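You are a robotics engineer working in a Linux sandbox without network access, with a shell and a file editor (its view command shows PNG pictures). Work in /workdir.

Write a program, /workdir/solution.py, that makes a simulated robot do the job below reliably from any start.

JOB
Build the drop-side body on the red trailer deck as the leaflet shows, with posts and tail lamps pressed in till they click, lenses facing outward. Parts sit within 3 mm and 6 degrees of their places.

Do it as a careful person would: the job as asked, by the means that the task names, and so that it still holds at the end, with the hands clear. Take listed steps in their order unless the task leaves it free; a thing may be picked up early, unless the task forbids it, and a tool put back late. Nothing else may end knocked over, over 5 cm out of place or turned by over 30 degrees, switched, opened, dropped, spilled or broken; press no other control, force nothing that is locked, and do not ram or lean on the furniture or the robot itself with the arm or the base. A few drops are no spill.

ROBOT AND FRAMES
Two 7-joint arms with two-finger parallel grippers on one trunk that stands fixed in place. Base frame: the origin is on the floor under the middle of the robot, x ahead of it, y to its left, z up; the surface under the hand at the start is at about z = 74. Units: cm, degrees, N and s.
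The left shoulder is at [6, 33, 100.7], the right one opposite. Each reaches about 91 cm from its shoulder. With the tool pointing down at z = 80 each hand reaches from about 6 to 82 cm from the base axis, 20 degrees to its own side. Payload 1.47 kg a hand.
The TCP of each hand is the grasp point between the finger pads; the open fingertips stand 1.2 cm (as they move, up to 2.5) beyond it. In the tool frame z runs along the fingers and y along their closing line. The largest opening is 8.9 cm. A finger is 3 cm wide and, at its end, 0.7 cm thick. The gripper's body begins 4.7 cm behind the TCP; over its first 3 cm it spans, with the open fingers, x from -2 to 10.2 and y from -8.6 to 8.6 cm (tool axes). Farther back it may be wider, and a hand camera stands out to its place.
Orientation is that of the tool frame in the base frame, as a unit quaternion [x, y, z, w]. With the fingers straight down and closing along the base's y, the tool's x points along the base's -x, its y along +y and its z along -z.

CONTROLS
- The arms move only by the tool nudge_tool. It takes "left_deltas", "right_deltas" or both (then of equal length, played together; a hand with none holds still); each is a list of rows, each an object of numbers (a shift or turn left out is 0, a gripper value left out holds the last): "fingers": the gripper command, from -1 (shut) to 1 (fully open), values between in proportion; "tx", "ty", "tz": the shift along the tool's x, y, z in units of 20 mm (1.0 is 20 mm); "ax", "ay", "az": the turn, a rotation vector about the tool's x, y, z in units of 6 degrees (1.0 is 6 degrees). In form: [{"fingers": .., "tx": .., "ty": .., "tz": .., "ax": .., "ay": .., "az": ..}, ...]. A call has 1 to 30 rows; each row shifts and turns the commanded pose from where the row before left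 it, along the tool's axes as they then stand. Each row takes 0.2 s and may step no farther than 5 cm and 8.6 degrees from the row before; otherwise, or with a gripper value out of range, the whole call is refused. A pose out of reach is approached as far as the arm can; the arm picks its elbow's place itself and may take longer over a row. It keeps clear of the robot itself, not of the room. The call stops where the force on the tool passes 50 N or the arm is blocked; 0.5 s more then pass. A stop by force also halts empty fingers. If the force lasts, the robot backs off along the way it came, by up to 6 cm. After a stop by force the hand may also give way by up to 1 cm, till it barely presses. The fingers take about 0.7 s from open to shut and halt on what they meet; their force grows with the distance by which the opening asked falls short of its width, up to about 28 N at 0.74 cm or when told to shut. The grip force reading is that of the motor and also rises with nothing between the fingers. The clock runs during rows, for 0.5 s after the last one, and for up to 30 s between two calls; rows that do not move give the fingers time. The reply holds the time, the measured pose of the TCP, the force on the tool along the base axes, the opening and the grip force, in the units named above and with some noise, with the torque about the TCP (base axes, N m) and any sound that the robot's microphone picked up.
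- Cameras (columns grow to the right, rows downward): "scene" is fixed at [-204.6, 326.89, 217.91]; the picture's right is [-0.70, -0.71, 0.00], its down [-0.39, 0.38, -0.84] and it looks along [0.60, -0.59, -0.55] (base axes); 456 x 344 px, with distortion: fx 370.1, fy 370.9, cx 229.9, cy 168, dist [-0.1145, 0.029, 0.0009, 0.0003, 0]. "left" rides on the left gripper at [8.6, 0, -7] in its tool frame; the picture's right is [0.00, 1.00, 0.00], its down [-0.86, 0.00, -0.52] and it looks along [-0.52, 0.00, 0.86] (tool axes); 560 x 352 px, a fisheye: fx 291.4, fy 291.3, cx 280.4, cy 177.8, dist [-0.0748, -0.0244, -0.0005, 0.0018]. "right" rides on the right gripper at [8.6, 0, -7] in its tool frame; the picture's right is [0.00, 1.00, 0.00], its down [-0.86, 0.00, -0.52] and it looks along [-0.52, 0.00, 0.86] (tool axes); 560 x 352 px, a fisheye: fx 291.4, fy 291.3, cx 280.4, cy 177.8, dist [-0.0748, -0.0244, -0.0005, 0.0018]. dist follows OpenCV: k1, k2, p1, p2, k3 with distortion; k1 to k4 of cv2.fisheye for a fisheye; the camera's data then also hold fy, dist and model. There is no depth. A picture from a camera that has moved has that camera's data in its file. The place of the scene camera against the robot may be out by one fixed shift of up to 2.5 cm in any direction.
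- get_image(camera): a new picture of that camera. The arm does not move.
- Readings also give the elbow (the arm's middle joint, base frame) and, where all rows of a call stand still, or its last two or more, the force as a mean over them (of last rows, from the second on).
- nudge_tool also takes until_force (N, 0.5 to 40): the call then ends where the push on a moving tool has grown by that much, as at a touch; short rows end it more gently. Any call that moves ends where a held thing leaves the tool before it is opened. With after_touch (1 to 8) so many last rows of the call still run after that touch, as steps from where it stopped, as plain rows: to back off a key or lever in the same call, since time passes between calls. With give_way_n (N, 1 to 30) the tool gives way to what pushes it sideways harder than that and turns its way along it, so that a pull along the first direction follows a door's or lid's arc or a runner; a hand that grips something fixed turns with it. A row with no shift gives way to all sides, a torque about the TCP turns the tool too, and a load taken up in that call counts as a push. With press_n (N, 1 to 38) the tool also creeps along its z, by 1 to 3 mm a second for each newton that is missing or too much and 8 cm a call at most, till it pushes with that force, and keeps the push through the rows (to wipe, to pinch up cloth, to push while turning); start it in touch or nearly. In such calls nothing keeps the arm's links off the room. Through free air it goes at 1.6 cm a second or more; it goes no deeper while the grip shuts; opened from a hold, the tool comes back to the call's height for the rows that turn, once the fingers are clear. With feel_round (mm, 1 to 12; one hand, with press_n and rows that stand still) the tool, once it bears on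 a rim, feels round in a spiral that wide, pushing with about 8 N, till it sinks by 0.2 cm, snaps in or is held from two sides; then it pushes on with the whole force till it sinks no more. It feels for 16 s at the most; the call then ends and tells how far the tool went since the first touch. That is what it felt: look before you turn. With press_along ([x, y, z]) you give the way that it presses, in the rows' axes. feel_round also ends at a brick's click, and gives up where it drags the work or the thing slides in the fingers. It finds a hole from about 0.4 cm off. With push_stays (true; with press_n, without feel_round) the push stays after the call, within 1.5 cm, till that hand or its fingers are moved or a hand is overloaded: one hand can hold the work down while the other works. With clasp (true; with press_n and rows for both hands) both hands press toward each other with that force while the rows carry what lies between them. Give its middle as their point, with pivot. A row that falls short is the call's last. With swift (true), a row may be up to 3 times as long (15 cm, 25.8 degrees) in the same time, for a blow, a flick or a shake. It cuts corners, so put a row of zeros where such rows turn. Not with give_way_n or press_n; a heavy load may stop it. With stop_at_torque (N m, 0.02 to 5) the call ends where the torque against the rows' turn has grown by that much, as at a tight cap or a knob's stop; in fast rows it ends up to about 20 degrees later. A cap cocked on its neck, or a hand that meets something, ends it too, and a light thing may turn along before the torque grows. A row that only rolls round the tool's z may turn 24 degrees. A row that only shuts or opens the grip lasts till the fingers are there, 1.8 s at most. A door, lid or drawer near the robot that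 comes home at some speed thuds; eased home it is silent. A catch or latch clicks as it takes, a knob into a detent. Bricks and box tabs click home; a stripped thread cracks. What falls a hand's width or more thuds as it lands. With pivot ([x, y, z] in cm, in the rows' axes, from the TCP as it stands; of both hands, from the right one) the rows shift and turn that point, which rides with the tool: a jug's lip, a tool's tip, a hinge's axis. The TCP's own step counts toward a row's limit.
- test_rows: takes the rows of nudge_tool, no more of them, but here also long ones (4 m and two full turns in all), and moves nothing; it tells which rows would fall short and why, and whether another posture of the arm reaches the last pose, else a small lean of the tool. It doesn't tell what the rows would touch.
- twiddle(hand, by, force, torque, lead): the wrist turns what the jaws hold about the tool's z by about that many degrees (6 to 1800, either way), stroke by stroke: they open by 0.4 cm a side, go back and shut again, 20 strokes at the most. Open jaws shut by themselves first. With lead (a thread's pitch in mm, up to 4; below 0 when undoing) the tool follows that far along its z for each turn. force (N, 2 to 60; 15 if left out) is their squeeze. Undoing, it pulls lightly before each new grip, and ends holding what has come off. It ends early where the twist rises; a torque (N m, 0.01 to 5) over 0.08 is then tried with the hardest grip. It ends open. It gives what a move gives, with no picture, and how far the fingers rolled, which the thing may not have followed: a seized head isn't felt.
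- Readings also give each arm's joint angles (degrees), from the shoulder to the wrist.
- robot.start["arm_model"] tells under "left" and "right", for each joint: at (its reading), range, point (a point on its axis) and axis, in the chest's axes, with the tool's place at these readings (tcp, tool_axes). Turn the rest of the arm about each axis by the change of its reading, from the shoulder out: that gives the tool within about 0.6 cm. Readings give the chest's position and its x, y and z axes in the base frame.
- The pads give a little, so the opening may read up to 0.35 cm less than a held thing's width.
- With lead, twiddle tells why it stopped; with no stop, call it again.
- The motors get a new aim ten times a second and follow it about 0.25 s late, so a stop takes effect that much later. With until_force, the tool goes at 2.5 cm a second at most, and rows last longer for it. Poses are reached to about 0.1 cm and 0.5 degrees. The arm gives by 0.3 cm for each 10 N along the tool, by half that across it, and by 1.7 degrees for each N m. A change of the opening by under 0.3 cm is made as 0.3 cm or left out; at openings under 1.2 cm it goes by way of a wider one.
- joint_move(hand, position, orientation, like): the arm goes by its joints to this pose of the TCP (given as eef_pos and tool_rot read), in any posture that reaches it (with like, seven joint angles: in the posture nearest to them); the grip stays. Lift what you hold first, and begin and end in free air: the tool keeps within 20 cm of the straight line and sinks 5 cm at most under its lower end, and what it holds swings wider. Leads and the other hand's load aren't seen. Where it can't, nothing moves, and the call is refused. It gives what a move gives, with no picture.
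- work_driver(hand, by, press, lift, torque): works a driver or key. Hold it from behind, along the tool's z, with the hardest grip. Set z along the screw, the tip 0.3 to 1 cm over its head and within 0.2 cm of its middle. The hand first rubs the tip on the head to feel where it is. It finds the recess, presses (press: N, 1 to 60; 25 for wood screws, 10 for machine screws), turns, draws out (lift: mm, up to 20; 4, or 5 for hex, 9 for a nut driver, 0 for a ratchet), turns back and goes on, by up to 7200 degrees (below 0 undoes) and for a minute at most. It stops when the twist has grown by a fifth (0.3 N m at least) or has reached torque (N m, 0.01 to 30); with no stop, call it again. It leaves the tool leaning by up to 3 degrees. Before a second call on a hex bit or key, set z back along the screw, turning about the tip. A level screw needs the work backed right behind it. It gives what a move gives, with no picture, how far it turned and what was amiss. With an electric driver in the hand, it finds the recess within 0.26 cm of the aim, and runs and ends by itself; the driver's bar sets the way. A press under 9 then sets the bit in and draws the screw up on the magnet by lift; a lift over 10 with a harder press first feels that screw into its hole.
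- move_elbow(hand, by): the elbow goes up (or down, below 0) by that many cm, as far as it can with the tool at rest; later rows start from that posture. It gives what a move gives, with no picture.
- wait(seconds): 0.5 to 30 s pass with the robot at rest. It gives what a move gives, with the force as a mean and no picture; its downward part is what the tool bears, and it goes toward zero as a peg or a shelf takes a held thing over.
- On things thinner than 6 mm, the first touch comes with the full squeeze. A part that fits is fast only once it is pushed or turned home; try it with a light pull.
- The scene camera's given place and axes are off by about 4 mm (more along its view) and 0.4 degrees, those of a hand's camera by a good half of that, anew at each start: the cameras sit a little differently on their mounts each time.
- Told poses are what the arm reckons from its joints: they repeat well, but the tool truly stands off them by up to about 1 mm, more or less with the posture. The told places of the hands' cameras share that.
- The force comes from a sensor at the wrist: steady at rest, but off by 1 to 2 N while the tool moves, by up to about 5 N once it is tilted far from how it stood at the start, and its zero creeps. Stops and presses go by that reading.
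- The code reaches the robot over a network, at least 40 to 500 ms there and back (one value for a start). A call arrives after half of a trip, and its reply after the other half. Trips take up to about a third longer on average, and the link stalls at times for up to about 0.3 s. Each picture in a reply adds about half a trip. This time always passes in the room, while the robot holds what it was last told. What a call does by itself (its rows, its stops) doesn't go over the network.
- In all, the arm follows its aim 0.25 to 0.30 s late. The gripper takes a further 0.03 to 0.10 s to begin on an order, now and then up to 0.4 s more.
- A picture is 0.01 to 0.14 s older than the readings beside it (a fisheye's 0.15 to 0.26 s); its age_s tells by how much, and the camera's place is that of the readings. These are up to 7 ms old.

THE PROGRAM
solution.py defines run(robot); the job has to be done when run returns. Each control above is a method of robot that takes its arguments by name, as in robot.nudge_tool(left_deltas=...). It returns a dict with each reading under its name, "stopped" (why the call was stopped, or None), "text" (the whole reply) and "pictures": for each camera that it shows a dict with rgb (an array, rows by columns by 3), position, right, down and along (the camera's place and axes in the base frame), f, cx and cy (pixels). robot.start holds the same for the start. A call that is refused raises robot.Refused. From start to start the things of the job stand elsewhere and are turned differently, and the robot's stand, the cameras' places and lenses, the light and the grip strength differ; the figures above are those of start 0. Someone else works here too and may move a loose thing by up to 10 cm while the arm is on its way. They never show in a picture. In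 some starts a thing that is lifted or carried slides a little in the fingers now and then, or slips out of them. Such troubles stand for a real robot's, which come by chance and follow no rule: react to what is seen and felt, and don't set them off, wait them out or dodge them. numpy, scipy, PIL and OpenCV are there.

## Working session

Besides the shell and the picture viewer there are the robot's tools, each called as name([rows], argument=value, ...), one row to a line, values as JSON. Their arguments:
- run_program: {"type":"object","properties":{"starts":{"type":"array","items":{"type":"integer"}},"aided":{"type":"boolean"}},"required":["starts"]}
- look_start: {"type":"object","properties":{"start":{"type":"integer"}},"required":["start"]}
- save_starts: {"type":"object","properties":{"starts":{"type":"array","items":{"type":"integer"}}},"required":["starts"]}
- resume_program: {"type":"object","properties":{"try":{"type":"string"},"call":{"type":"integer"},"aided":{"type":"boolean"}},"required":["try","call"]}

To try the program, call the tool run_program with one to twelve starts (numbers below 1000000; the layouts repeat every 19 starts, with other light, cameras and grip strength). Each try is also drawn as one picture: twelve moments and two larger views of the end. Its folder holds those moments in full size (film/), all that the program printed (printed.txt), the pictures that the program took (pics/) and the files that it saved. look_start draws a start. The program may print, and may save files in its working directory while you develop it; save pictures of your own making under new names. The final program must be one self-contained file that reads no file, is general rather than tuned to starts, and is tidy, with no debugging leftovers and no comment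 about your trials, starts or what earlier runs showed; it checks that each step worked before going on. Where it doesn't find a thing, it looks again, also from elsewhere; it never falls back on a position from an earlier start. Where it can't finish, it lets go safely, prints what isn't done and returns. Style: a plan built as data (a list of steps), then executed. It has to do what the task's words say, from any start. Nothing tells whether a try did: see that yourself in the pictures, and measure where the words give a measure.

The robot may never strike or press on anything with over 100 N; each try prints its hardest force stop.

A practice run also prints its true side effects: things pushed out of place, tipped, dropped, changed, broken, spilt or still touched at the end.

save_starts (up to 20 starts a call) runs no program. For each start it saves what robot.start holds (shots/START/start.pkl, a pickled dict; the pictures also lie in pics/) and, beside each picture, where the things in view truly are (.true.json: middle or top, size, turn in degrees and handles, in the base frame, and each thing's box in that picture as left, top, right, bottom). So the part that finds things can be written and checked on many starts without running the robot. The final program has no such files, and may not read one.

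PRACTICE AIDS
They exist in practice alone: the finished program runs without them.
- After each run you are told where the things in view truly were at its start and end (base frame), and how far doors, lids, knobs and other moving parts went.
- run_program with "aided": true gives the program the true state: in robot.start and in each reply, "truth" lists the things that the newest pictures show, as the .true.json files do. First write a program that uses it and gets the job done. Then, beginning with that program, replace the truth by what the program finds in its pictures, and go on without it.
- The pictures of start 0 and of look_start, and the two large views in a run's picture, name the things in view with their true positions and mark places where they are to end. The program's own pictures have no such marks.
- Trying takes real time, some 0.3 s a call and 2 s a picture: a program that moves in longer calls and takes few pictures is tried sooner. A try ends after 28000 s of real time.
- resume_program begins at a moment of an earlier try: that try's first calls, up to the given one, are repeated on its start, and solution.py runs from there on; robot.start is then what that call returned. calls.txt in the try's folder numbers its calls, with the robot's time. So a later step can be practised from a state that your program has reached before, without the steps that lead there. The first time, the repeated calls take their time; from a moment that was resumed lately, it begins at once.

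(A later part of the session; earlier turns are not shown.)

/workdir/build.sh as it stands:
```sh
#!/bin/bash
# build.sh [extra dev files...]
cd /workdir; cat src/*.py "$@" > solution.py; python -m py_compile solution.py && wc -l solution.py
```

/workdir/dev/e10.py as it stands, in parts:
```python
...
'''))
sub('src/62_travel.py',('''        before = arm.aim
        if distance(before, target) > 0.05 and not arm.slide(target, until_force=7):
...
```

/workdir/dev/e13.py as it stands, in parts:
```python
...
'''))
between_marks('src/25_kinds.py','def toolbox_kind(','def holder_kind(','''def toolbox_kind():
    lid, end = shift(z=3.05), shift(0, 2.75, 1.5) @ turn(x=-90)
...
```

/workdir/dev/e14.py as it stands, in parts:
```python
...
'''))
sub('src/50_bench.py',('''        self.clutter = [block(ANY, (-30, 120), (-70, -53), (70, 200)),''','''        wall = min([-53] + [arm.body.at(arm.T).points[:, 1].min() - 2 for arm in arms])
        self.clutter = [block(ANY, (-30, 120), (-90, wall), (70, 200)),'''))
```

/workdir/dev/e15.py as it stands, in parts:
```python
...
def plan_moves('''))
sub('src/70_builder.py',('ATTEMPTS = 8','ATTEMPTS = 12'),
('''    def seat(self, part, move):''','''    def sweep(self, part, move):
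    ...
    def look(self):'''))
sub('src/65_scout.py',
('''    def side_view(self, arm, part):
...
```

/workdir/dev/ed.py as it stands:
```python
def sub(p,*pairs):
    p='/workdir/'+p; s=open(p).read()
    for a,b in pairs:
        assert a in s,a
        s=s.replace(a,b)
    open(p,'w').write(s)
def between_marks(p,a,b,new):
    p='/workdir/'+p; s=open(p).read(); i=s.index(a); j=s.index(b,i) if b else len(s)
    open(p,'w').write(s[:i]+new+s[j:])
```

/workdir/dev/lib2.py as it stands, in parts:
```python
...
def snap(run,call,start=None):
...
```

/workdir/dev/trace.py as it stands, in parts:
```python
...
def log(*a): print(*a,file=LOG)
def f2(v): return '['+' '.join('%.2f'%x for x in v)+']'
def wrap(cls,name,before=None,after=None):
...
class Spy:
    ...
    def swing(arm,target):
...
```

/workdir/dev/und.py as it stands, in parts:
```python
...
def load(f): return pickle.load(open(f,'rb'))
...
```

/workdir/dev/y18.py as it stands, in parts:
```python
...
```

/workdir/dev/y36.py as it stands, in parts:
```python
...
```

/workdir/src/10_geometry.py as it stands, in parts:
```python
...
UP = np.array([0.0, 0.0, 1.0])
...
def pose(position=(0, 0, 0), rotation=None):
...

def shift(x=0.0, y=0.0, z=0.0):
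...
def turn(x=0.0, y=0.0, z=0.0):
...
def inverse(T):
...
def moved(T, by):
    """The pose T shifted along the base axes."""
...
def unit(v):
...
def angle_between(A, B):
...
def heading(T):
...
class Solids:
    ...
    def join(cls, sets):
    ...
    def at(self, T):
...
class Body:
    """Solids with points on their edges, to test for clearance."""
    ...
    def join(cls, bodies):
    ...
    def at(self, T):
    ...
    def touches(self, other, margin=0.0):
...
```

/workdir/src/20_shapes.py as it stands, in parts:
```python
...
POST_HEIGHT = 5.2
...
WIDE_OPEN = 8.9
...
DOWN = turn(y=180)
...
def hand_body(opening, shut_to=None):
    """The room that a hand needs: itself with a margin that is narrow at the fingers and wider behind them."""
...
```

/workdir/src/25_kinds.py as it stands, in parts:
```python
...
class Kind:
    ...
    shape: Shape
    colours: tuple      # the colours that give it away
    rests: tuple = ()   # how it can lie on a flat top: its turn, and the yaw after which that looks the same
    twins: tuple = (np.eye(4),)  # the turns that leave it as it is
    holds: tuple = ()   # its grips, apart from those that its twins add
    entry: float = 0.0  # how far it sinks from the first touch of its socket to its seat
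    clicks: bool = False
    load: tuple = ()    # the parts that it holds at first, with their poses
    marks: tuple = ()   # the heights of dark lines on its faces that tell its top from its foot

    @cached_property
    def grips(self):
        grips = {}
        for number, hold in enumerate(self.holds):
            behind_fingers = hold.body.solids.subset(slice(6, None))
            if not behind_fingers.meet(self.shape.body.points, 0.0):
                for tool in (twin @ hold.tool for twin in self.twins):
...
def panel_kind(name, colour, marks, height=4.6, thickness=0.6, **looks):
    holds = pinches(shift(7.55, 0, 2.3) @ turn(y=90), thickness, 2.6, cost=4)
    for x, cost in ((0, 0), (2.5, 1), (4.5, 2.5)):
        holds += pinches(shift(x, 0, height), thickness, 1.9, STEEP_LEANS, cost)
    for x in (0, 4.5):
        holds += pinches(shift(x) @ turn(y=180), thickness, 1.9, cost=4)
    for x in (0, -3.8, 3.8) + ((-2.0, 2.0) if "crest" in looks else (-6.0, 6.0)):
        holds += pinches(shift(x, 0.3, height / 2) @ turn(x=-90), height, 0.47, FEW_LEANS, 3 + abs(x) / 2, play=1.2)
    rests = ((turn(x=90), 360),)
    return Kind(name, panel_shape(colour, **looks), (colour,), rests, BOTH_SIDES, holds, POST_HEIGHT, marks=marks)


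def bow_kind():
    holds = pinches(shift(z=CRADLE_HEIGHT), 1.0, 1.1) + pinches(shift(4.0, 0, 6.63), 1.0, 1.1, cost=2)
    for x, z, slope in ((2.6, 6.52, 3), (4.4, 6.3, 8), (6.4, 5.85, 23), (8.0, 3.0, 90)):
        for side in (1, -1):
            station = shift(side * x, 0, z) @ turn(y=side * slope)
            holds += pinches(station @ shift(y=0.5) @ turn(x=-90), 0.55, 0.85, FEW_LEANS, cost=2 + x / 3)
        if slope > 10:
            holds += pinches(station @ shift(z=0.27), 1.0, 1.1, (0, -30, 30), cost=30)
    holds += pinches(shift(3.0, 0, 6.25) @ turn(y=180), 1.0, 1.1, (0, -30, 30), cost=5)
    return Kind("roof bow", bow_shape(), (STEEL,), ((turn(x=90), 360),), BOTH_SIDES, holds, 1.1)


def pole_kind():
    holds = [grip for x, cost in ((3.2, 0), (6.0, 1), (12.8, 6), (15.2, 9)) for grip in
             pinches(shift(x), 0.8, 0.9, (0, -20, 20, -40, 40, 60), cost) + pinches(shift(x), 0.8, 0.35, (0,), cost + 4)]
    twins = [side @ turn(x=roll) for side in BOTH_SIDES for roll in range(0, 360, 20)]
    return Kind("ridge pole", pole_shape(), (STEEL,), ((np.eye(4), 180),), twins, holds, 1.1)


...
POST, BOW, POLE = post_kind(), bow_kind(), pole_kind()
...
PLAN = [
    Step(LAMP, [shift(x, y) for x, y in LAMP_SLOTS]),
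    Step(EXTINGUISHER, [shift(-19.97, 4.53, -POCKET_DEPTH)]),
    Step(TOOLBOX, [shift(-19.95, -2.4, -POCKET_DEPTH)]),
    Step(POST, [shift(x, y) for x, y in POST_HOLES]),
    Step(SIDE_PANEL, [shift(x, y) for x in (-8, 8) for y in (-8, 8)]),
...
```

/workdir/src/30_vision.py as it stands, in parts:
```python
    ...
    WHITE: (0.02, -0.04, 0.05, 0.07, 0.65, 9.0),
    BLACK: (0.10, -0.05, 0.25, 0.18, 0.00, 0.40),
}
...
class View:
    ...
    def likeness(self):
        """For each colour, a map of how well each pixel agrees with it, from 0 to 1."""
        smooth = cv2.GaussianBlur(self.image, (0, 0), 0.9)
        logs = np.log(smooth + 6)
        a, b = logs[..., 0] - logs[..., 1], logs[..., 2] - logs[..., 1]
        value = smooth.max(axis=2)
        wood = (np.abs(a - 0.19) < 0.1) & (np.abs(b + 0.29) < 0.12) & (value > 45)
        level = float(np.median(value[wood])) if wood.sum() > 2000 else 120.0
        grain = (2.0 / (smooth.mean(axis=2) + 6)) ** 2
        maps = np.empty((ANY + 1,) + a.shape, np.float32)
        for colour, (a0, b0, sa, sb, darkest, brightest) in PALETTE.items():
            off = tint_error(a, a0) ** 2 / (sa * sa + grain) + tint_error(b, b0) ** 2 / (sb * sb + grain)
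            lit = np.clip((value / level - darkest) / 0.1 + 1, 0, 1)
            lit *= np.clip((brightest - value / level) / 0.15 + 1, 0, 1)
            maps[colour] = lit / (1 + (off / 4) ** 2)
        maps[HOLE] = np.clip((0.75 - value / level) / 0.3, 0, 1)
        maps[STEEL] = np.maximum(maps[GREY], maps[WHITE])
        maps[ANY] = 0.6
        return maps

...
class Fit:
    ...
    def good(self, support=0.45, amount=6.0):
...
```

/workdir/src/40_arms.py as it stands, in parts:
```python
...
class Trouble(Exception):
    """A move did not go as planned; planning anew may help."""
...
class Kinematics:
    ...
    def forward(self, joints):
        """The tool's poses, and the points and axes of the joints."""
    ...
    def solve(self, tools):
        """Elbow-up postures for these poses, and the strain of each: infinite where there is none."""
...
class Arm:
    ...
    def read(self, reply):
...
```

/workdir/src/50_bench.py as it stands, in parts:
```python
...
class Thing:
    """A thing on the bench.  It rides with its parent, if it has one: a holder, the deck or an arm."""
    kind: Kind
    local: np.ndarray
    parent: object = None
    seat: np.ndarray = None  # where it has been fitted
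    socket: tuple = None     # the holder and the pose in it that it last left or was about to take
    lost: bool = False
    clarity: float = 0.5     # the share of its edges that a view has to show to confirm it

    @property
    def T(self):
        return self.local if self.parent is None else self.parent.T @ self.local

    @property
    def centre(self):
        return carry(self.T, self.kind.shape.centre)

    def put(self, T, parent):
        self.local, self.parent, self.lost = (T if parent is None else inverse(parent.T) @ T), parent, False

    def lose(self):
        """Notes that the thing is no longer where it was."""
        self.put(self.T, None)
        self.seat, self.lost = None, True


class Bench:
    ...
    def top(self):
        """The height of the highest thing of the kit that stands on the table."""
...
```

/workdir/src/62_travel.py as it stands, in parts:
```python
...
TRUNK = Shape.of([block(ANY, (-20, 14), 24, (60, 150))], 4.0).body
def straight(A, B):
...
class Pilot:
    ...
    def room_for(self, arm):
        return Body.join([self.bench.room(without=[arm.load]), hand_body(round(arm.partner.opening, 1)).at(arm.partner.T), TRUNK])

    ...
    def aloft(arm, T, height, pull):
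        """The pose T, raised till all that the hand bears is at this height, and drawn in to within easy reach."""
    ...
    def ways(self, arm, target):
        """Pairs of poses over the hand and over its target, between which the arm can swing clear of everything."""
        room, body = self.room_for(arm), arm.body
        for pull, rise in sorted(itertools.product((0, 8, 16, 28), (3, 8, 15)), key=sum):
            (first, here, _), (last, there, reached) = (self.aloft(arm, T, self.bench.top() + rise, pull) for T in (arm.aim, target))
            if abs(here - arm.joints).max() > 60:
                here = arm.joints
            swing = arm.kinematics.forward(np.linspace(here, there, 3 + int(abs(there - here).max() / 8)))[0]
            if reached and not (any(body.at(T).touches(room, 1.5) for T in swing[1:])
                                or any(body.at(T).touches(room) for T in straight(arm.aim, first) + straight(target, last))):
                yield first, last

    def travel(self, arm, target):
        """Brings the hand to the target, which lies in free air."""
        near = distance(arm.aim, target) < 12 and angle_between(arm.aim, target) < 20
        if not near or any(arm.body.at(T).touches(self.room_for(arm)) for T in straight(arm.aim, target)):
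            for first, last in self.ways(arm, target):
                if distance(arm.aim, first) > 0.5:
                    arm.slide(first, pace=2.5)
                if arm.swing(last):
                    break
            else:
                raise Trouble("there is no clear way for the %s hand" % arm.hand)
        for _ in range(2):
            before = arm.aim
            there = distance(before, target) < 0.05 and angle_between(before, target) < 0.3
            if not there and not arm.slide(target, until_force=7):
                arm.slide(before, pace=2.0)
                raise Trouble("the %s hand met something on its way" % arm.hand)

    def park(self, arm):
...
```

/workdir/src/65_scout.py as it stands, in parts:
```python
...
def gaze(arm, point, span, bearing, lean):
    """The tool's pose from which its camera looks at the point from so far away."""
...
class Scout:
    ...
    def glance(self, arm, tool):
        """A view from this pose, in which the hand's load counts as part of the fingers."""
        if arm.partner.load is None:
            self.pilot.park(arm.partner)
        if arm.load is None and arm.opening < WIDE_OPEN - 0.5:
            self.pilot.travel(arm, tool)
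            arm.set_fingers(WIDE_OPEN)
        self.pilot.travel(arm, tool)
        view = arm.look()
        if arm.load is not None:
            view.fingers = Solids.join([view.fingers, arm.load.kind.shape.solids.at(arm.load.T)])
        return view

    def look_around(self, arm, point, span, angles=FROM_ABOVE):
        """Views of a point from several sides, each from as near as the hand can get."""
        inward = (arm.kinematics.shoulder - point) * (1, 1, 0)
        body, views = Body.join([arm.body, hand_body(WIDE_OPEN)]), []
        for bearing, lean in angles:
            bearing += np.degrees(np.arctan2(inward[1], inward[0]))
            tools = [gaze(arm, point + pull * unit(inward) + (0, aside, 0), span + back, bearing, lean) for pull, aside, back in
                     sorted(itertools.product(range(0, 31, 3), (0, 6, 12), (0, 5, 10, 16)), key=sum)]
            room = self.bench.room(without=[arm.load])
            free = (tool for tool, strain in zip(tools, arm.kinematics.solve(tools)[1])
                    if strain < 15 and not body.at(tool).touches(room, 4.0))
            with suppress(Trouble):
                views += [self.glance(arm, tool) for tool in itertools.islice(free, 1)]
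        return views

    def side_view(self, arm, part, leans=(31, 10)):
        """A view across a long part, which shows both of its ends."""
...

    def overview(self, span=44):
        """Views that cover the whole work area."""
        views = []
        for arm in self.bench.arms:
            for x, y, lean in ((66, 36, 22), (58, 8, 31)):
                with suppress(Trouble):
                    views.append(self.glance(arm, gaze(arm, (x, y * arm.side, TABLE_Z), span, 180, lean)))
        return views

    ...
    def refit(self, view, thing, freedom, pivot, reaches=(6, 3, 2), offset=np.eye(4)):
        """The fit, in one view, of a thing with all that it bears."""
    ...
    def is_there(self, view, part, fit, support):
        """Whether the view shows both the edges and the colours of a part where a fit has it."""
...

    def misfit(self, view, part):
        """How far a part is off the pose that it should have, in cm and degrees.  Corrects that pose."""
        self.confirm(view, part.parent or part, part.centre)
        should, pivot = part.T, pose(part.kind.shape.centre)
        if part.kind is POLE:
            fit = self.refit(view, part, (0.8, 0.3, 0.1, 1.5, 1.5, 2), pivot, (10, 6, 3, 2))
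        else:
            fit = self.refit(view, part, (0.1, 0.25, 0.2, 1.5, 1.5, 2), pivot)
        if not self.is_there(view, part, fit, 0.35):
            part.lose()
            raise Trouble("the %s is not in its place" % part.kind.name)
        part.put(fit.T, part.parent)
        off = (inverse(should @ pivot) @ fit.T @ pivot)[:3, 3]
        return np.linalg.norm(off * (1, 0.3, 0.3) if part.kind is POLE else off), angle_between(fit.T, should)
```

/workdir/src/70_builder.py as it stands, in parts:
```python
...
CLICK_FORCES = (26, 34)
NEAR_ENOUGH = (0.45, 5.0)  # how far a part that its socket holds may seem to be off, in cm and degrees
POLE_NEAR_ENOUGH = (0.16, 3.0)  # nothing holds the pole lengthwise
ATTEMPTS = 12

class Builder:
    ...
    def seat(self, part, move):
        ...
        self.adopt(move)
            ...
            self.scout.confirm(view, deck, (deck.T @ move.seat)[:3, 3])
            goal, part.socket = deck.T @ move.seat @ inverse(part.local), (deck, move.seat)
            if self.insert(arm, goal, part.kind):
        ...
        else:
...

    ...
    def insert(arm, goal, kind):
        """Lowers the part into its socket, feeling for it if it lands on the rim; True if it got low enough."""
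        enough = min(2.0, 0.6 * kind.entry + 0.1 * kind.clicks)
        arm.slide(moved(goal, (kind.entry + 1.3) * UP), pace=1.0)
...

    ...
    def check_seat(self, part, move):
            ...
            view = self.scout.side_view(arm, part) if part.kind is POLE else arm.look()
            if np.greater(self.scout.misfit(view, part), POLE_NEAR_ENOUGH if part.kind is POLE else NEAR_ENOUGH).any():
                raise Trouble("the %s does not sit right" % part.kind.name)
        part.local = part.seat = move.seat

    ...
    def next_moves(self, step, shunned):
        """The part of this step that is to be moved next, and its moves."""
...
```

View /workdir/v/a.png

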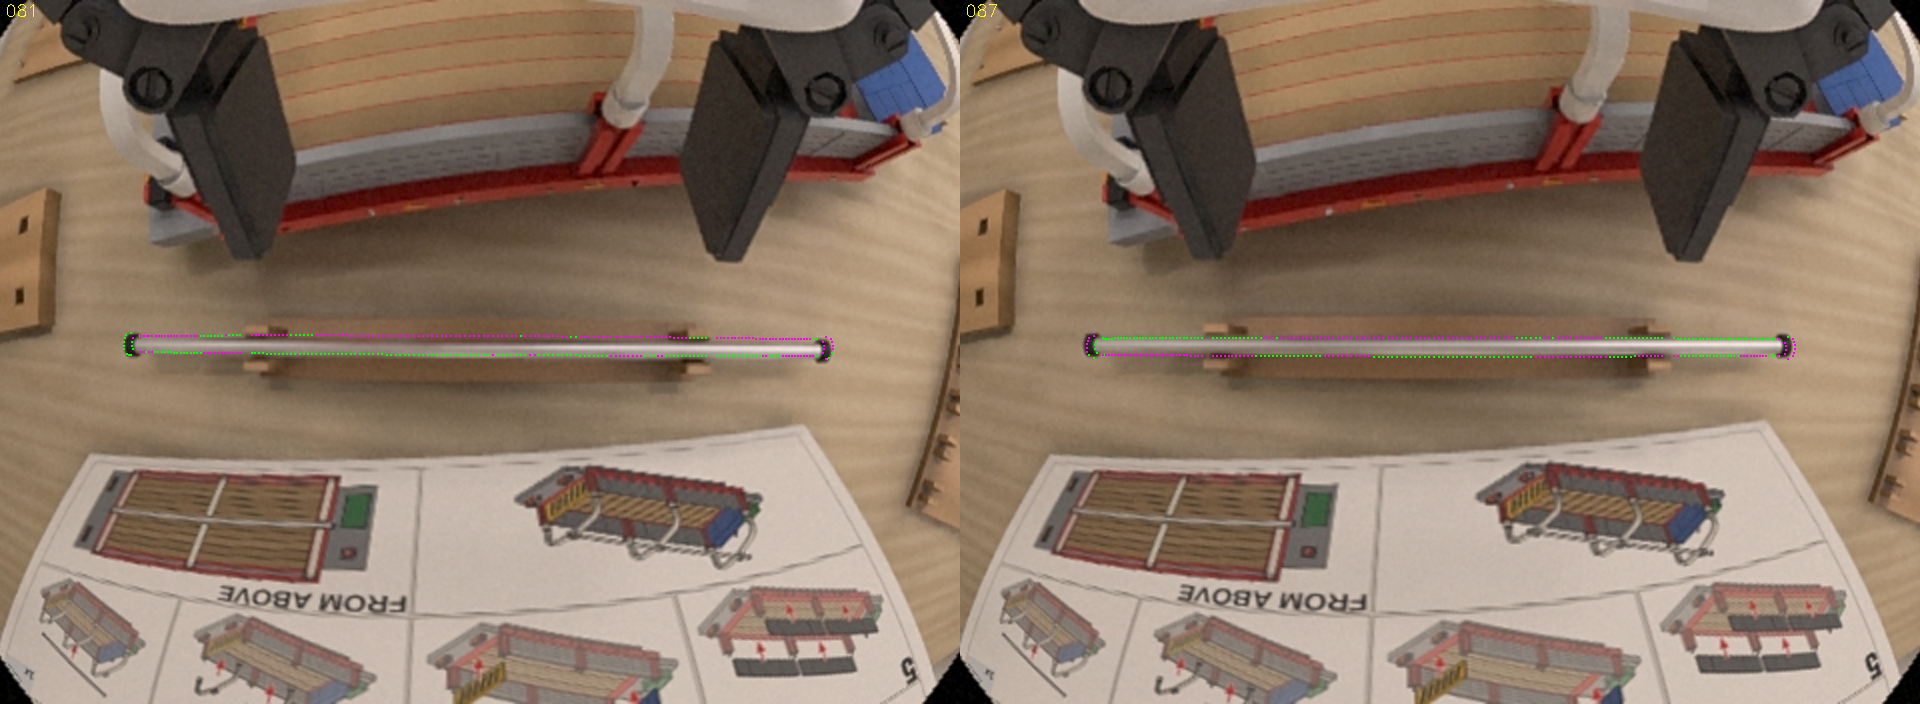

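```bash
cd /workdir/dev; export OMP_NUM_THREADS=1; cat > e17.py <<'E'
from ed import *
sub('src/30_vision.py',("""    BLACK: (0.10,""","""    STEEL: (0.08, -0.07, 0.05, 0.06, 0.45, 9.0),
    BLACK: (0.10,"""),("maps[STEEL] = np.maximum(maps[GREY], maps[WHITE])","maps[STEEL] = maps[[STEEL, GREY, WHITE]].max(axis=0)"))
sub('src/62_travel.py',("""        room, body = self.room_for(arm), arm.body
        for pull""","""        def blocked(A, B):
            touching = (body.at(T).touches(room) for T in [A] + straight(A, B))
            return any(itertools.dropwhile(bool, touching))

        room, body = self.room_for(arm), arm.body
        for pull"""),
("""                                or any(body.at(T).touches(room) for T in straight(arm.aim, first) + straight(target, last))):""",
"""                                or blocked(arm.aim, first) or blocked(target, last)):"""),
("for T in swing[1:])","for T in swing[1:])"))
sub('src/25_kinds.py',("""    marks: tuple = ()   # the heights""","""    slack: tuple = (0.45, 5.0)  # how far it may seem to be off its seat, in cm and degrees
    marks: tuple = ()   # the heights"""),
("holds, POST_HEIGHT, marks=marks)","holds, POST_HEIGHT,\n                slack=(0.16, 3.0), marks=marks)"),
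("BOTH_SIDES, holds, 1.1)","BOTH_SIDES, holds, 1.1, slack=(0.3, 2.5))"),
("twins, holds, 1.1)","twins, holds, 1.1, slack=(0.16, 3.0))"))
sub('src/50_bench.py',("""    lost: bool = False
""","""    lost: bool = False
    refits: int = 0          # how often it had to be fitted anew
"""))
sub('src/70_builder.py',("""NEAR_ENOUGH = (0.45, 5.0)  # how far a part that its socket holds may seem to be off, in cm and degrees
POLE_NEAR_ENOUGH = (0.16, 3.0)  # nothing holds the pole lengthwise
""",""),
("""            if np.greater(self.scout.misfit(view, part), POLE_NEAR_ENOUGH if part.kind is POLE else NEAR_ENOUGH).any():
""","""            if np.divide(self.scout.misfit(view, part), part.kind.slack).max() > 1 + 0.15 * part.refits:
                part.refits += 1
"""),
("enough = min(2.0,","enough = min(0.9,"),
("""        self.pilot.park(arm.partner)
        for _ in range(3):
""","""        self.pilot.park(arm.partner)
        for attempt in range(3):
"""),
("""            goal, part.socket = deck.T""","""            if part.kind.shape.radius > 5 and (attempt or part.socket is None):
                self.scout.confirm_from_side(arm)
            goal, part.socket = deck.T"""))
sub('src/65_scout.py',("""    def misfit(self, view, part):""",'''    def confirm_from_side(self, arm):
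        """A hand sees a long part in it only edge on.  The free hand's view tells how it hangs over the deck."""
        part, deck = arm.load, self.bench.deck
        with suppress(Trouble):
            view = self.side_view(arm.partner, part, (-20, -5, 10))
            seen = self.refit(view, deck, (0.3, 0.3, 0.2, 0.2, 0.2, 1), inverse(deck.T) @ pose(part.centre))
            view.tool = deck.T @ inverse(seen.T) @ view.tool
            fit = self.refit(view, part, (0.5, 0.05, 0.5, 0.5, 4, 0.5), arm.grip.tool, (12, 8, 5, 3, 2))
            if seen.good() and self.is_there(view, part, fit, 0.5):
                part.put(fit.T, arm)
        self.pilot.park(arm.partner)
        if part.lost:
            raise Trouble("the %s slipped out of the fingers" % part.kind.name)

    def misfit(self, view, part):'''))
E
python e17.py; python y36.py; grep -n "radius" ../src/10_geometry.py; cat u1.py
```

```text
_start0 | 071T 0.58 0.72 (0.10,-0.06) | 072T 0.62 0.80 (0.05,-0.01) | 073A 0.91 0.82 (0.04,0.00) | 074T 0.52 0.86 (0.05,-0.05)
_start4 | 070T 0.55 0.76 (0.09,-0.08) | 071T 0.52 0.80 (0.06,-0.03) | 072A 0.73 0.73 (0.03,-0.00) | 073T 0.56 0.88 (0.05,-0.03)
_start6 | 089T 0.52 0.62 (0.11,-0.09) | 090T 0.46 0.62 (0.13,-0.08) | 091A 0.51 0.74 (0.10,-0.08) | 092A 0.74 0.88 (0.08,-0.08) | 093A 0.83 0.87 (0.07,-0.07) | 094T 0.45 0.86 (0.06,-0.04) | 095T 0.60 0.91 (0.02,0.01) | 096A 0.83 0.87 (0.07,-0.05)
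start24 | 085T 0.51 0.84 (0.06,-0.05) | 086T 0.65 0.97 (0.02,0.02) | 087A 0.96 0.90 (0.03,-0.01) | 088T 0.59 0.89 (0.03,0.00)
start28 | 070T 0.53 0.80 (0.07,-0.05) | 071T 0.68 0.83 (0.05,-0.03) | 072A 0.89 0.83 (0.06,-0.08) | 073T 0.52 0.74 (0.07,-0.07) | 074T 0.70 0.82 (0.08,-0.05) | 075A 0.89 0.82 (0.07,-0.07) | 076T 0.56 0.73 (0.11,-0.09)
start29 | 072T 0.50 0.76 (0.08,-0.07) | 073T 0.62 0.76 (0.07,-0.05) | 074A 0.84 0.85 (0.06,-0.10) | 075T 0.54 0.87 (0.07,-0.05)
start30 | 081T 0.42 0.70 (0.10,-0.08) | 087N 0.49 0.75 (0.10,-0.08)
start31 | 074T 0.51 0.86 (0.04,-0.01) | 075T 0.68 0.95 (0.05,-0.04) | 076A 0.87 0.91 (0.04,-0.01) | 077T 0.50 0.81 (0.05,-0.02) | 078T 0.76 0.88 (0.08,-0.05) | 079A 0.66 0.81 (0.08,-0.05) | 080T 0.56 0.78 (0.09,-0.06)
105:def rod(colour, radius, z, frame=None):
107:    return block(colour, radius, radius, z, frame)[:3] + (True,)
166:        radius = np.linalg.norm(self.halves, axis=1)
168:        ray, solid = np.nonzero(((offset ** 2).sum(axis=1) - along ** 2 < radius ** 2) & (along > -radius))
234:    """As for a box, with -1 for the rims.  Points on the axis, with the radius, stand for the outline."""
235:    radius, length = half[0], half[2]
236:    edges = [(0, 0, z, 0, 0, 1, radius) for z in spaced(length, step)]
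237:    edges += [(radius * np.cos(a), radius * np.sin(a), z, -np.sin(a), np.cos(a), 0, -1)
238:              for a in spaced(np.pi, min(step / radius, 0.6)) for z in (-length, length)]
240:    area = 4 * np.pi * radius * length / (len(heights) * len(around))
241:    faces = [(radius * np.cos(a), radius * np.sin(a), z, np.cos(a), np.sin(a), 0, area)
243:    faces += [(ring * np.cos(a), ring * np.sin(a), z, 0, 0, np.sign(z), np.pi * radius ** 2 / len(around) / 2)
244:              for ring in (0.45 * radius, 0.87 * radius) for a in around for z in (-length, length)]
261:        self.radius = np.linalg.norm(self.face_points - self.centre, axis=1).max()
from lib2 import *
import os
def go(s):
    vs=views_of(s); TD=CAL[s][0]; known=[TABLE,DECK.shape.solids.at(TD)]; out=f'{s:2d} '; found=[('deck',TD)]
    for k in (COMB,POST_BLOCK,BOW_RACK,POLE_REST,LEAFLET,TOOLBOX,LAMP,LAMP,EXTINGUISHER,LAMP_BLOCK):
        t=time.time(); G=Shape.group([(k.shape,np.eye(4))]+[(c.shape,T) for c,T in k.load])
        if k is LEAFLET: fits=[find_leaflet(vs,Solids.join(known))]; fits[0].merit=fits[0].support
        else: fits=search(ColourMap(vs,Solids.join(known),WORK_AREA),G,k.lying(74)[:1],k.colours)
        f=fits[0]; other=[g.merit for g in fits if distance(g.T,f.T)>3]+[0]
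        out+="%.2f/%.2f "%(f.merit,other[0])
        known.append(G.solids.at(f.T)); found.append((k.name,f.T))
    return out
for s in map(int,sys.argv[1:]): print(go(s),flush=True)
```

```bash
cd /workdir/dev; export OMP_NUM_THREADS=1; cat > e18.py <<'E'
from ed import *
between_marks('src/62_travel.py',"        def blocked(A, B):","    def travel(",'''        room, body = self.room_for(arm), arm.body
        with_trunk = Body.join([room, TRUNK])
        for pull, rise in sorted(itertools.product((0, 8, 16, 28), (3, 8, 15)), key=sum):
            (first, here, _), (last, there, reached) = (self.aloft(arm, T, self.bench.top() + rise, pull) for T in (arm.aim, target))
            if abs(here - arm.joints).max() > 60:
                here = arm.joints
            swing = arm.kinematics.forward(np.linspace(here, there, 3 + int(abs(there - here).max() / 8)))[0]
            leaving = itertools.dropwhile(lambda T: body.at(T).touches(room), [arm.aim] + straight(arm.aim, first))
            if reached and not (any(body.at(T).touches(with_trunk, 1.5) for T in swing[1:])
                                or any(body.at(T).touches(room) for T in [*leaving, *straight(target, last)])):
                yield first, last

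''')
sub('src/62_travel.py',(".at(arm.partner.T), TRUNK])",".at(arm.partner.T)])"))
E
python e18.py; cd ..; echo 1 > dev/limit.txt; echo /workdir/runs/023_start30/s_0346.pkl > dev/resume.txt; cat >> dev/trace.py <<'E'
def _tru(t):
    tr=[x for x in CTX.get('truth') or [] if t.kind.name.split()[-1] in x['name']]
    x=min(tr,key=lambda x:np.linalg.norm(x['centre']-t.centre)) if tr else None
    return '' if x is None else 'truth-belief %s'%f2((x['centre']-t.centre)@t.T[:3,:3])
wrap(Scout,'confirm_from_side',lambda s,a:(a.load,a.load.T,a.load.centre),lambda r,c,s,a:log('  SIDE',f2((c[0].centre-c[2])@c[1][:3,:3]),'%.1f'%angle_between(c[1],c[0].T),_tru(c[0])))
E
./build.sh dev/trace.py; (cd dev; nohup python u1.py 0 1 2 3 4 5 6 7 8 9 10 11 12 13 14 15 16 17 18 > /tmp/u1.txt 2>&1 &)
```

```text
2440 solution.py
```

resume_program(try="023_start30", call=346, aided=true)

```text
start 30: the program ran to its end; ended at 868 s after 32 calls; force stops 0; side effects: none; picture: runs/024_start30/film.png
truly, at the start (base frame, cm): trailer deck middle [58.7, -1.0, 76.3], turned -80.0 degrees; side panel middle [70.1, 37.6, 77.1], turned -110.0 degrees; side panel middle [73.2, 36.4, 77.1], turned -110.0 degrees; side panel middle [76.3, 35.3, 77.1], turned -110.0 degrees; side panel middle [79.4, 34.1, 77.1], turned -110.0 degrees; striped tailgate middle [82.5, 33.0, 77.1], turned -110.0 degrees; headboard middle [85.6, 31.9, 78.2], turned -110.0 degrees; roof bow middle [45.9, -35.2, 79.0], turned -97.0 degrees; roof bow middle [49.9, -35.7, 79.0], turned -97.0 degrees; roof bow middle [53.8, -36.1, 79.0], turned -97.0 degrees; ridge pole middle [75.3, -4.8, 77.4], turned -88.0 degrees; model toolbox middle [55.1, 48.7, 75.5], turned 128.0 degrees; model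 fire extinguisher middle [33.7, 22.6, 76.1], turned -175.0 degrees; body post middle [68.3, -35.3, 78.5], turned -83.0 degrees; body post middle [73.1, -34.7, 78.5], turned -83.0 degrees; body post middle [68.9, -40.0, 78.5], turned -83.0 degrees
truly, at the end (base frame, cm): trailer deck middle [58.7, -1.0, 76.3], turned -80.0 degrees; side panel middle [49.6, 5.0, 80.9], turned 100.0 degrees; side panel middle [65.3, 7.8, 80.9], turned 100.0 degrees; side panel middle [52.3, -10.7, 80.9], turned 100.0 degrees; side panel middle [68.1, -7.9, 80.9], turned 100.0 degrees; striped tailgate middle [61.6, -17.2, 80.9], turned -170.0 degrees; headboard middle [56.0, 14.3, 82.0], turned 10.0 degrees; roof bow middle [45.9, -35.2, 79.0], turned -97.0 degrees; roof bow middle [49.9, -35.7, 79.0], turned -97.0 degrees; roof bow middle [53.8, -36.1, 79.0], turned -97.0 degrees; ridge pole middle [75.3, -4.8, 77.4], turned -88.0 degrees; model toolbox middle [53.0, 17.8, 79.3], turned 100.0 degrees; body post middle [48.2, 12.9, 81.1], turned -170.0 degrees; body post middle [69.4, -15.8, 81.1], turned 100.0 degrees; body post middle [50.9, -2.8, 81.1], turned -80.0 degrees; body post middle [66.7, -0.1, 81.1], turned 10.0 degrees
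Stopped: dev limit.
Not done: 3 x roof bow.
Not done: 1 x ridge pole.
```

```bash
cd /workdir; awk '/SEAT headboard/{p=1} p' runs/024_start30/log.txt | cut -c1-150; cat /tmp/u1.txt; cd dev; OMP_NUM_THREADS=1 python y18.py 024_start30 2 2 005:head
```

```text
SEAT headboard right lean 0 at [56.01 14.09 78.53] real 1161
   #369 t849 r slide [55.37 -2.49 93.38] e [0.04 -0.06 -0.01] 0.2 F [ 1. -0. -0.] w0.36  
   #370 t851 r swing [53.51 13.64 95.21] e [-0.04 -0.03 -0.01] 0.1 F [ 0. -1. -1.] w0.36  
   #371 t854 r slide u7 [53.54 13.63 92.97] e [-0.01 -0.04 -0.01] 0.1 F [ 0. -0. -1.] w0.36  
   #372 look r 004
  fit load [-0.01 -0.00 0.05 0.02 -0.22 0.00] 0.00 0
  fit deck [0.01 0.28 -0.01 0.00 -0.01 0.06] 0.77 710
  TROUBLE there is no clear way for the left hand
  TROUBLE there is no clear way for the left hand
  TROUBLE there is no clear way for the left hand
  TROUBLE there is no view of the headboard
  SIDE [0.00 0.00 0.00] 0.0 truth-belief [-0.08 -0.08 -0.03]
   #373 t856 r slide [53.60 13.94 92.57] e [0.04 0.00 0.04] 0.2 F [ 0. -1. -1.] w0.36  
   #374 t862 r slide u5 [53.66 13.91 86.12] e [0.10 -0.03 0.69] 0.1 F [ 0. -1. -0.] w0.36 stopped in row 24 (right): UF 
  inserted True [0.10 -0.03 0.09]
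   #375 t863 r fing2.1 [53.59 13.97 86.13] e [0.03 0.03 0.00] 0.1 F [ 0. -1. -0.] w2.08  
   #376 t865 r slide [51.57 14.02 94.09] e [0.02 0.08 -0.04] 0.1 F [ 0. -1. -1.] w2.08  
   #377 look r 005
  fit deck [0.02 0.05 0.00 -0.01 -0.00 0.01] 0.81 823
  fit headboard [-0.00 0.03 0.03 0.35 0.15 -0.25] 0.99 116
  misfit 0.04 0.5
   #378 t868 r swing [26.91 -40.00 107.93] e [-0.09 0.00 -0.07] 0.3 F [ 0. -1. -1.] w2.08  
END real 1188 cpu 4 mem 184
 0 0.54/0.00 0.61/0.29 0.73/0.35 0.53/0.39 0.99/0.00 0.76/0.00 0.64/0.47 0.47/0.07 0.23/0.07 0.81/0.21 
 1 0.56/0.00 0.55/0.28 0.65/0.34 0.50/0.45 1.00/0.00 0.79/0.00 0.53/0.40 0.40/0.07 0.27/0.00 0.70/0.24 
 2 0.59/0.00 0.54/0.30 0.77/0.38 0.77/0.59 0.93/0.00 0.78/0.00 0.36/0.32 0.32/0.10 0.25/0.00 0.72/0.00 
 3 0.56/0.00 0.62/0.33 0.75/0.39 0.65/0.42 0.91/0.00 0.64/0.00 0.35/0.35 0.35/0.09 0.20/0.00 0.71/0.21 
 4 0.52/0.00 0.58/0.27 0.66/0.31 0.48/0.37 1.00/0.00 0.76/0.00 0.47/0.46 0.46/0.09 0.23/0.02 0.69/0.23 
 5 0.55/0.00 0.45/0.25 0.59/0.32 0.65/0.32 1.00/0.00 0.77/0.00 0.47/0.00 0.26/0.10 0.19/0.08 0.79/0.24 
 6 0.54/0.00 0.53/0.29 0.68/0.34 0.43/0.28 0.99/0.00 0.72/0.00 0.49/0.39 0.39/0.12 0.20/0.01 0.73/0.16 
 7 0.54/0.00 0.54/0.25 0.69/0.37 0.74/0.54 1.00/0.00 0.75/0.00 0.49/0.27 0.27/0.10 0.23/0.02 0.65/0.24 
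 8 0.47/0.00 0.49/0.22 0.70/0.35 0.74/0.50 0.84/0.00 0.64/0.00 0.22/0.21 0.21/0.08 0.21/0.00 0.67/0.22 
 9 0.60/0.00 0.55/0.33 0.78/0.34 0.71/0.53 1.00/0.00 0.85/0.00 0.46/0.40 0.40/0.08 0.24/0.00 0.83/0.24 
10 0.53/0.00 0.57/0.30 0.66/0.34 0.47/0.29 0.99/0.00 0.73/0.00 0.54/0.33 0.33/0.08 0.26/0.11 0.88/0.27 
11 0.57/0.08 0.60/0.29 0.75/0.41 0.44/0.43 0.99/0.00 0.74/0.00 0.46/0.41 0.41/0.10 0.21/0.02 0.74/0.14 
12 0.50/0.00 0.50/0.29 0.71/0.35 0.70/0.43 1.00/0.00 0.77/0.00 0.34/0.33 0.33/0.09 0.18/0.00 0.64/0.24 
13 0.58/0.00 0.48/0.26 0.64/0.32 0.58/0.43 0.99/0.00 0.76/0.00 0.37/0.29 0.29/0.11 0.26/0.00 0.73/0.15 
14 0.61/0.00 0.56/0.32 0.69/0.35 0.51/0.34 1.00/0.00 0.73/0.00 0.48/0.34 0.34/0.09 0.22/0.00 0.74/0.00 
15 0.52/0.00 0.59/0.28 0.76/0.41 0.68/0.49 0.94/0.00 0.73/0.00 0.47/0.37 0.37/0.00 0.25/0.00 0.77/0.27 
16 0.53/0.00 0.54/0.24 0.72/0.37 0.62/0.46 0.91/0.00 0.75/0.00 0.29/0.24 0.24/0.10 0.18/0.00 0.71/0.28 
17 0.53/0.00 0.56/0.27 0.72/0.38 0.68/0.42 1.00/0.00 0.70/0.00 0.34/0.27 0.27/0.08 0.25/0.00 0.68/0.23 
18 0.61/0.00 0.64/0.32 0.72/0.40 0.67/0.50 0.93/0.00 0.77/0.00 0.38/0.36 0.36/0.08 0.25/0.00 0.80/0.16 
```

View /workdir/v/a.png

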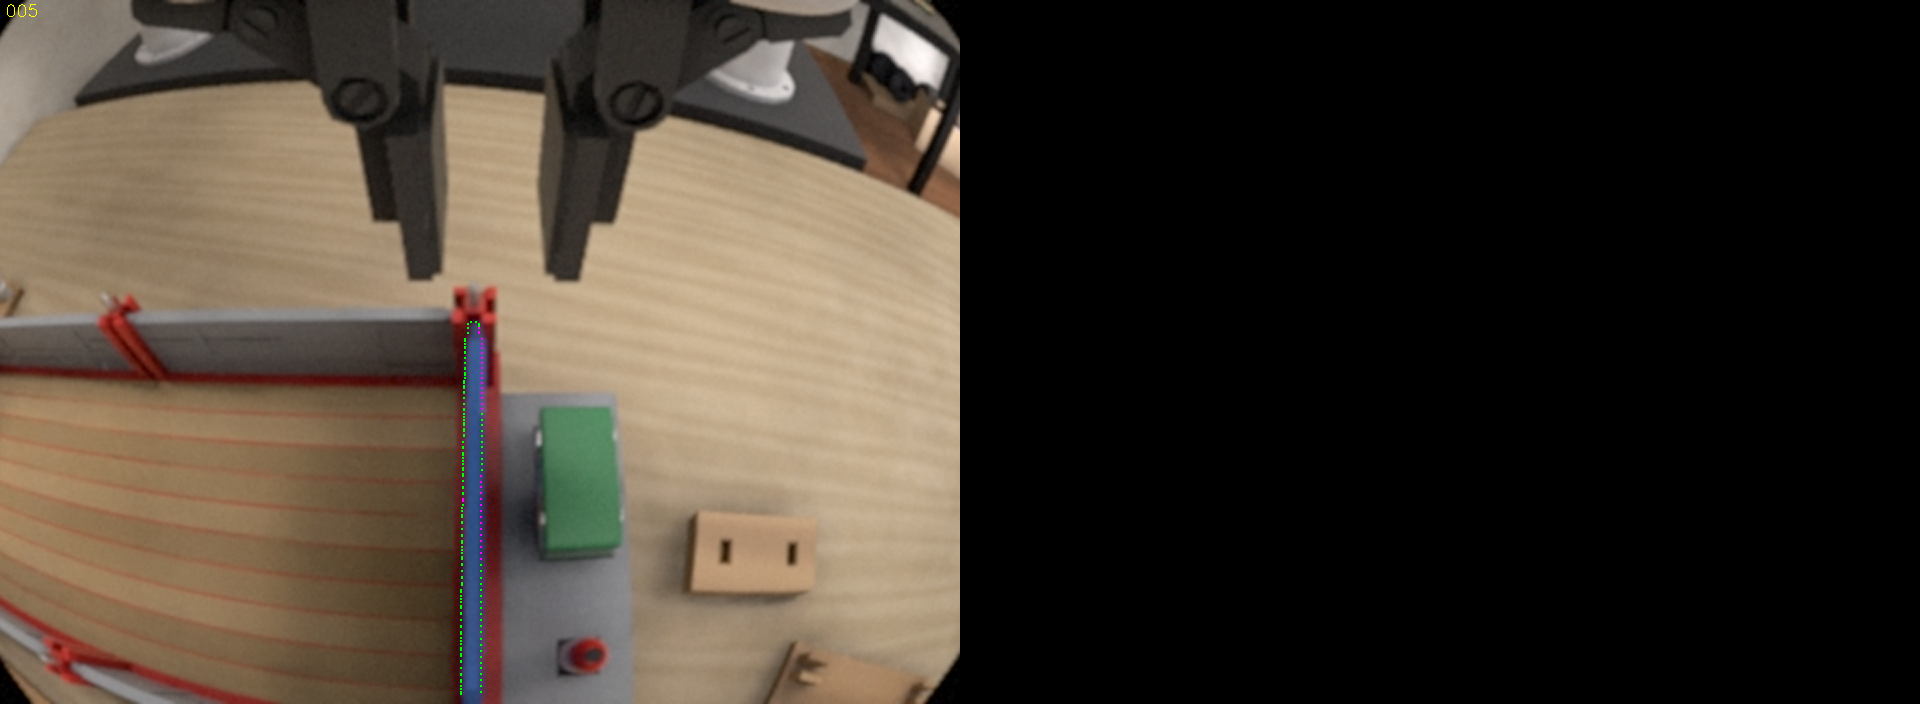

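```bash
cd /workdir/dev; export OMP_NUM_THREADS=1; cat > e19.py <<'E'
from ed import *
sub('src/65_scout.py',("""            room = self.bench.room(without=[arm.load])
""","""            room = self.bench.room(without=[arm.load]) if arm.partner.load is None else self.pilot.room_for(arm)
"""))
E
python e19.py; cat > y37.py <<'E'
from lib2 import *
for run in sys.argv[1:]:
    L=open(f'/workdir/runs/{run}/log.txt').read(); o=run[-7:]
    for call,name in re.findall(r'== resume at (\d+)\nTAKE (side panel|tailgate|headboard|roof bow|ridge pole)',L):
        B=snap(run,int(call)); step=[s for s in PLAN if s.kind.name==name][0]; part,moves=B.next_moves(step,[]); m=moves[-1]
        if m.act!='seat': continue
        arm=m.arm; arm.load,arm.grip,arm.opening=part,m.grip,m.grip.width; part.parent,part.local=arm,inverse(m.grip.tool)
        arm.T=arm.aim=moved(m.place@m.grip.tool,(part.kind.entry+1.8)*UP); p=arm.partner; p.T=p.aim=shift(27,40*p.side,108)@turn(z=180)@DOWN; p.joints=p.kinematics.solve(p.T)[0][0]; p.opening=8.9
        def glance(a,tool):
            if next(B.pilot.ways(a,tool),None) is None: raise Trouble('')
            return tool
        B.scout.glance=glance
        try:
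            t=B.scout.side_view(p,part,(-20,-5,10)); cam=t@p.mount; d=part.centre-cam[:3,3]; loc=unit(d)@part.T[:3,:3]
            o+=f" | {name[:4]}{arm.hand[0]} {np.linalg.norm(d):.0f} n{abs(loc[1]):.2f} o{np.degrees(np.arccos(unit(d)@cam[:3,2])):.0f}"
        except Trouble: o+=f' | {name[:4]}{arm.hand[0]} NONE'
    print(o,flush=True)
E
(python y37.py 023_start24 023_start28 023_start29 > /tmp/a.txt & python y37.py 023_start30 023_start31 > /tmp/b.txt; wait); cat /tmp/a.txt /tmp/b.txt
```

```text
start24 | sidel NONE | sidel 30 n0.03 o43 | sidel NONE | sidel NONE | tailr 37 n0.13 o39 | headl NONE | roofr 33 n0.48 o42 | roofr 26 n0.08 o72 | roofr 32 n0.72 o22 | roofl NONE | ridgr 26 n0.40 o87
start28 | sidel 35 n0.78 o0 | sidel 35 n0.78 o0 | sidel 34 n0.76 o5 | sidel 30 n0.78 o0 | taill 30 n0.78 o0 | headl 26 n0.53 o72 | roofr 30 n0.78 o0 | roofr 35 n0.71 o20 | roofr 28 n0.20 o60 | ridgr 24 n0.49 o89 | ridgl 35 n0.78 o0
start29 | sidel 26 n0.36 o64 | sidel 26 n0.58 o72 | sidel 21 n0.40 o81 | sidel 19 n0.54 o84 | tailr 24 n0.46 o88 | headl 31 n0.03 o57 | roofr 26 n0.25 o56 | roofr 25 n0.04 o65 | roofr 24 n0.47 o88 | ridgr 29 n0.00 o70
start30 | sidel 24 n0.23 o58 | sidel 27 n0.47 o71 | sidel 24 n0.46 o67 | sidel 25 n0.11 o44 | taill NONE | headl 33 n0.18 o53 | headr 28 n0.20 o60 | roofr 25 n0.05 o65 | roofr 24 n0.17 o75 | roofr 30 n0.15 o65 | ridgl 17 n0.00 o56 | ridgl 17 n0.00 o56 | ridgr 21 n0.42 o37 | ridgl 23 n0.33 o60
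start31 | sidel 35 n0.78 o0 | sidel 33 n0.10 o46 | sidel 35 n0.78 o0 | sidel 34 n0.15 o46 | taill 25 n0.60 o73 | headl NONE | roofr 33 n0.80 o10 | roofr 32 n0.77 o25 | roofr 30 n0.35 o42 | ridgr 21 n0.67 o93 | ridgl 31 n0.28 o36
```

```bash
cd /workdir/dev; export OMP_NUM_THREADS=1; cat > e20.py <<'E'
from ed import *
sub('src/65_scout.py',("""            room = self.bench.room(without=[arm.load]) if arm.partner.load is None else self.pilot.room_for(arm)
""","""            room = self.bench.room(without=[arm.load])
"""),
("""    def overview(self""",'''    def flank_view(self, arm, part):
        """A slanting view of either flank of a long part that the other hand holds."""
        options = sorted(itertools.product((0, 5, 11), (0, -20, 20, -40, 40), (-20, -5, -35), (90, -90)),
                         key=lambda option: option[0] + abs(option[1]) / 5 + abs(option[2] + 20) / 5)
        tools = [gaze(arm, part.centre, 25 + back, heading(part.T) + side + askew, lean) for back, askew, lean, side in options]
        room, body = self.pilot.room_for(arm), hand_body(WIDE_OPEN)
        free = (tool for tool, strain in zip(tools, arm.kinematics.solve(tools)[1])
                if strain < 15 and not body.at(tool).touches(room, 3.0))
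        for tool in itertools.islice(free, 4):
            with suppress(Trouble):
                return self.glance(arm, tool)
        raise Trouble("there is no view of the %s" % part.kind.name)

    def overview(self'''),
("self.side_view(arm.partner, part, (-20, -5, 10))","self.flank_view(arm.partner, part)"))
E
python e20.py; sed -i 's/B.scout.side_view(p,part,(-20,-5,10))/B.scout.flank_view(p,part)/; s/ o{np.degrees(np.arccos(unit(d)@cam\[:3,2\])):.0f}/ [{t[0,3]:.0f},{(t[1,3]-arm.T[1,3])*p.side:.0f}]/' y37.py;  (python y37.py 023_start24 023_start28 023_start29 > /tmp/a.txt & python y37.py 023_start30 023_start31 > /tmp/b.txt; wait); cat /tmp/a.txt /tmp/b.txt
```

```text
start24 | sidel 25 n0.92 [37,12] | sidel 25 n0.92 [53,12] | sidel NONE | sidel NONE | tailr 25 n0.91 [49,-5] | headl NONE | roofr 25 n0.91 [33,0] | roofr 25 n0.91 [49,0] | roofr 25 n0.86 [40,4] | roofl NONE | ridgr 25 n0.92 [45,12]
start28 | sidel 25 n0.92 [50,8] | sidel 25 n0.92 [40,8] | sidel 25 n0.92 [62,8] | sidel 25 n0.91 [52,7] | taill 25 n0.92 [24,12] | headl 25 n0.92 [45,9] | roofr 25 n0.92 [61,10] | roofr 25 n0.92 [50,10] | roofr 25 n0.92 [40,10] | ridgr 25 n0.92 [32,6] | ridgl NONE
start29 | sidel 25 n0.91 [40,0] | sidel 30 n0.77 [39,0] | sidel 25 n0.91 [56,5] | sidel 25 n0.73 [60,8] | tailr 25 n0.91 [60,12] | headl 25 n0.91 [60,12] | roofr 25 n0.92 [59,13] | roofr 25 n0.92 [59,13] | roofr 25 n0.92 [60,13] | ridgr 25 n0.91 [47,-6]
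start30 | sidel 25 n0.92 [38,2] | sidel 25 n0.92 [54,2] | sidel 25 n0.92 [41,2] | sidel 25 n0.92 [57,7] | taill 25 n0.92 [64,11] | headl 25 n0.92 [58,11] | headr 25 n0.92 [54,12] | roofr 25 n0.92 [56,11] | roofr 25 n0.92 [59,11] | roofr 25 n0.92 [54,12] | ridgl 25 n0.92 [47,15] | ridgl 25 n0.92 [47,15] | ridgr 25 n0.78 [50,11] | ridgl 25 n0.92 [47,6]
start31 | sidel 25 n0.92 [49,10] | sidel 25 n0.92 [40,10] | sidel 25 n0.92 [63,10] | sidel 25 n0.92 [54,10] | taill 25 n0.86 [52,13] | headl NONE | roofr 25 n0.91 [55,6] | roofr 25 n0.91 [49,-6] | roofr 25 n0.91 [41,6] | ridgr 25 n0.91 [39,8] | ridgl 25 n0.92 [51,12]
```

```bash
cd /workdir; ./build.sh dev/trace.py
```

```text
2453 solution.py
```

resume_program(try="023_start30", call=346, aided=true)

```text
start 30: the program ran to its end; ended at 875 s after 36 calls; force stops 0; side effects: none; picture: runs/025_start30/film.png
truly, at the start (base frame, cm): trailer deck middle [58.7, -1.0, 76.3], turned -80.0 degrees; side panel middle [70.1, 37.6, 77.1], turned -110.0 degrees; side panel middle [73.2, 36.4, 77.1], turned -110.0 degrees; side panel middle [76.3, 35.3, 77.1], turned -110.0 degrees; side panel middle [79.4, 34.1, 77.1], turned -110.0 degrees; striped tailgate middle [82.5, 33.0, 77.1], turned -110.0 degrees; headboard middle [85.6, 31.9, 78.2], turned -110.0 degrees; roof bow middle [45.9, -35.2, 79.0], turned -97.0 degrees; roof bow middle [49.9, -35.7, 79.0], turned -97.0 degrees; roof bow middle [53.8, -36.1, 79.0], turned -97.0 degrees; ridge pole middle [75.3, -4.8, 77.4], turned -88.0 degrees; model toolbox middle [55.1, 48.7, 75.5], turned 128.0 degrees; model fire extinguisher middle [33.7, 22.6, 76.1], turned -175.0 degrees; body post middle [68.3, -35.3, 78.5], turned -83.0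 degrees; body post middle [73.1, -34.7, 78.5], turned -83.0 degrees; body post middle [68.9, -40.0, 78.5], turned -83.0 degrees
truly, at the end (base frame, cm): trailer deck middle [58.7, -1.0, 76.3], turned -80.0 degrees; side panel middle [49.6, 5.0, 80.9], turned 100.0 degrees; side panel middle [65.3, 7.8, 80.9], turned 100.0 degrees; side panel middle [52.3, -10.7, 80.9], turned 100.0 degrees; striped tailgate middle [61.6, -17.2, 80.9], turned -170.0 degrees; headboard middle [56.1, 14.4, 82.0], turned 10.0 degrees; roof bow middle [45.9, -35.2, 79.0], turned -97.0 degrees; roof bow middle [49.9, -35.7, 79.0], turned -97.0 degrees; roof bow middle [53.8, -36.1, 79.0], turned -97.0 degrees; ridge pole middle [75.3, -4.8, 77.4], turned -88.0 degrees; model toolbox middle [53.0, 17.8, 79.3], turned 100.0 degrees; model fire extinguisher middle [59.8, 19.0, 79.9], turned -149.0 degrees; body post middle [48.2, 12.9, 81.1], turned -170.0 degrees; body post middle [50.9, -2.8, 81.1], turned -80.0 degrees; body post middle [53.7, -18.6, 81.1], turned 100.0 degrees; body post middle [63.9, 15.7, 81.1], turned 10.0 degrees
Stopped: dev limit.
Not done: 3 x roof bow.
Not done: 1 x ridge pole.
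```

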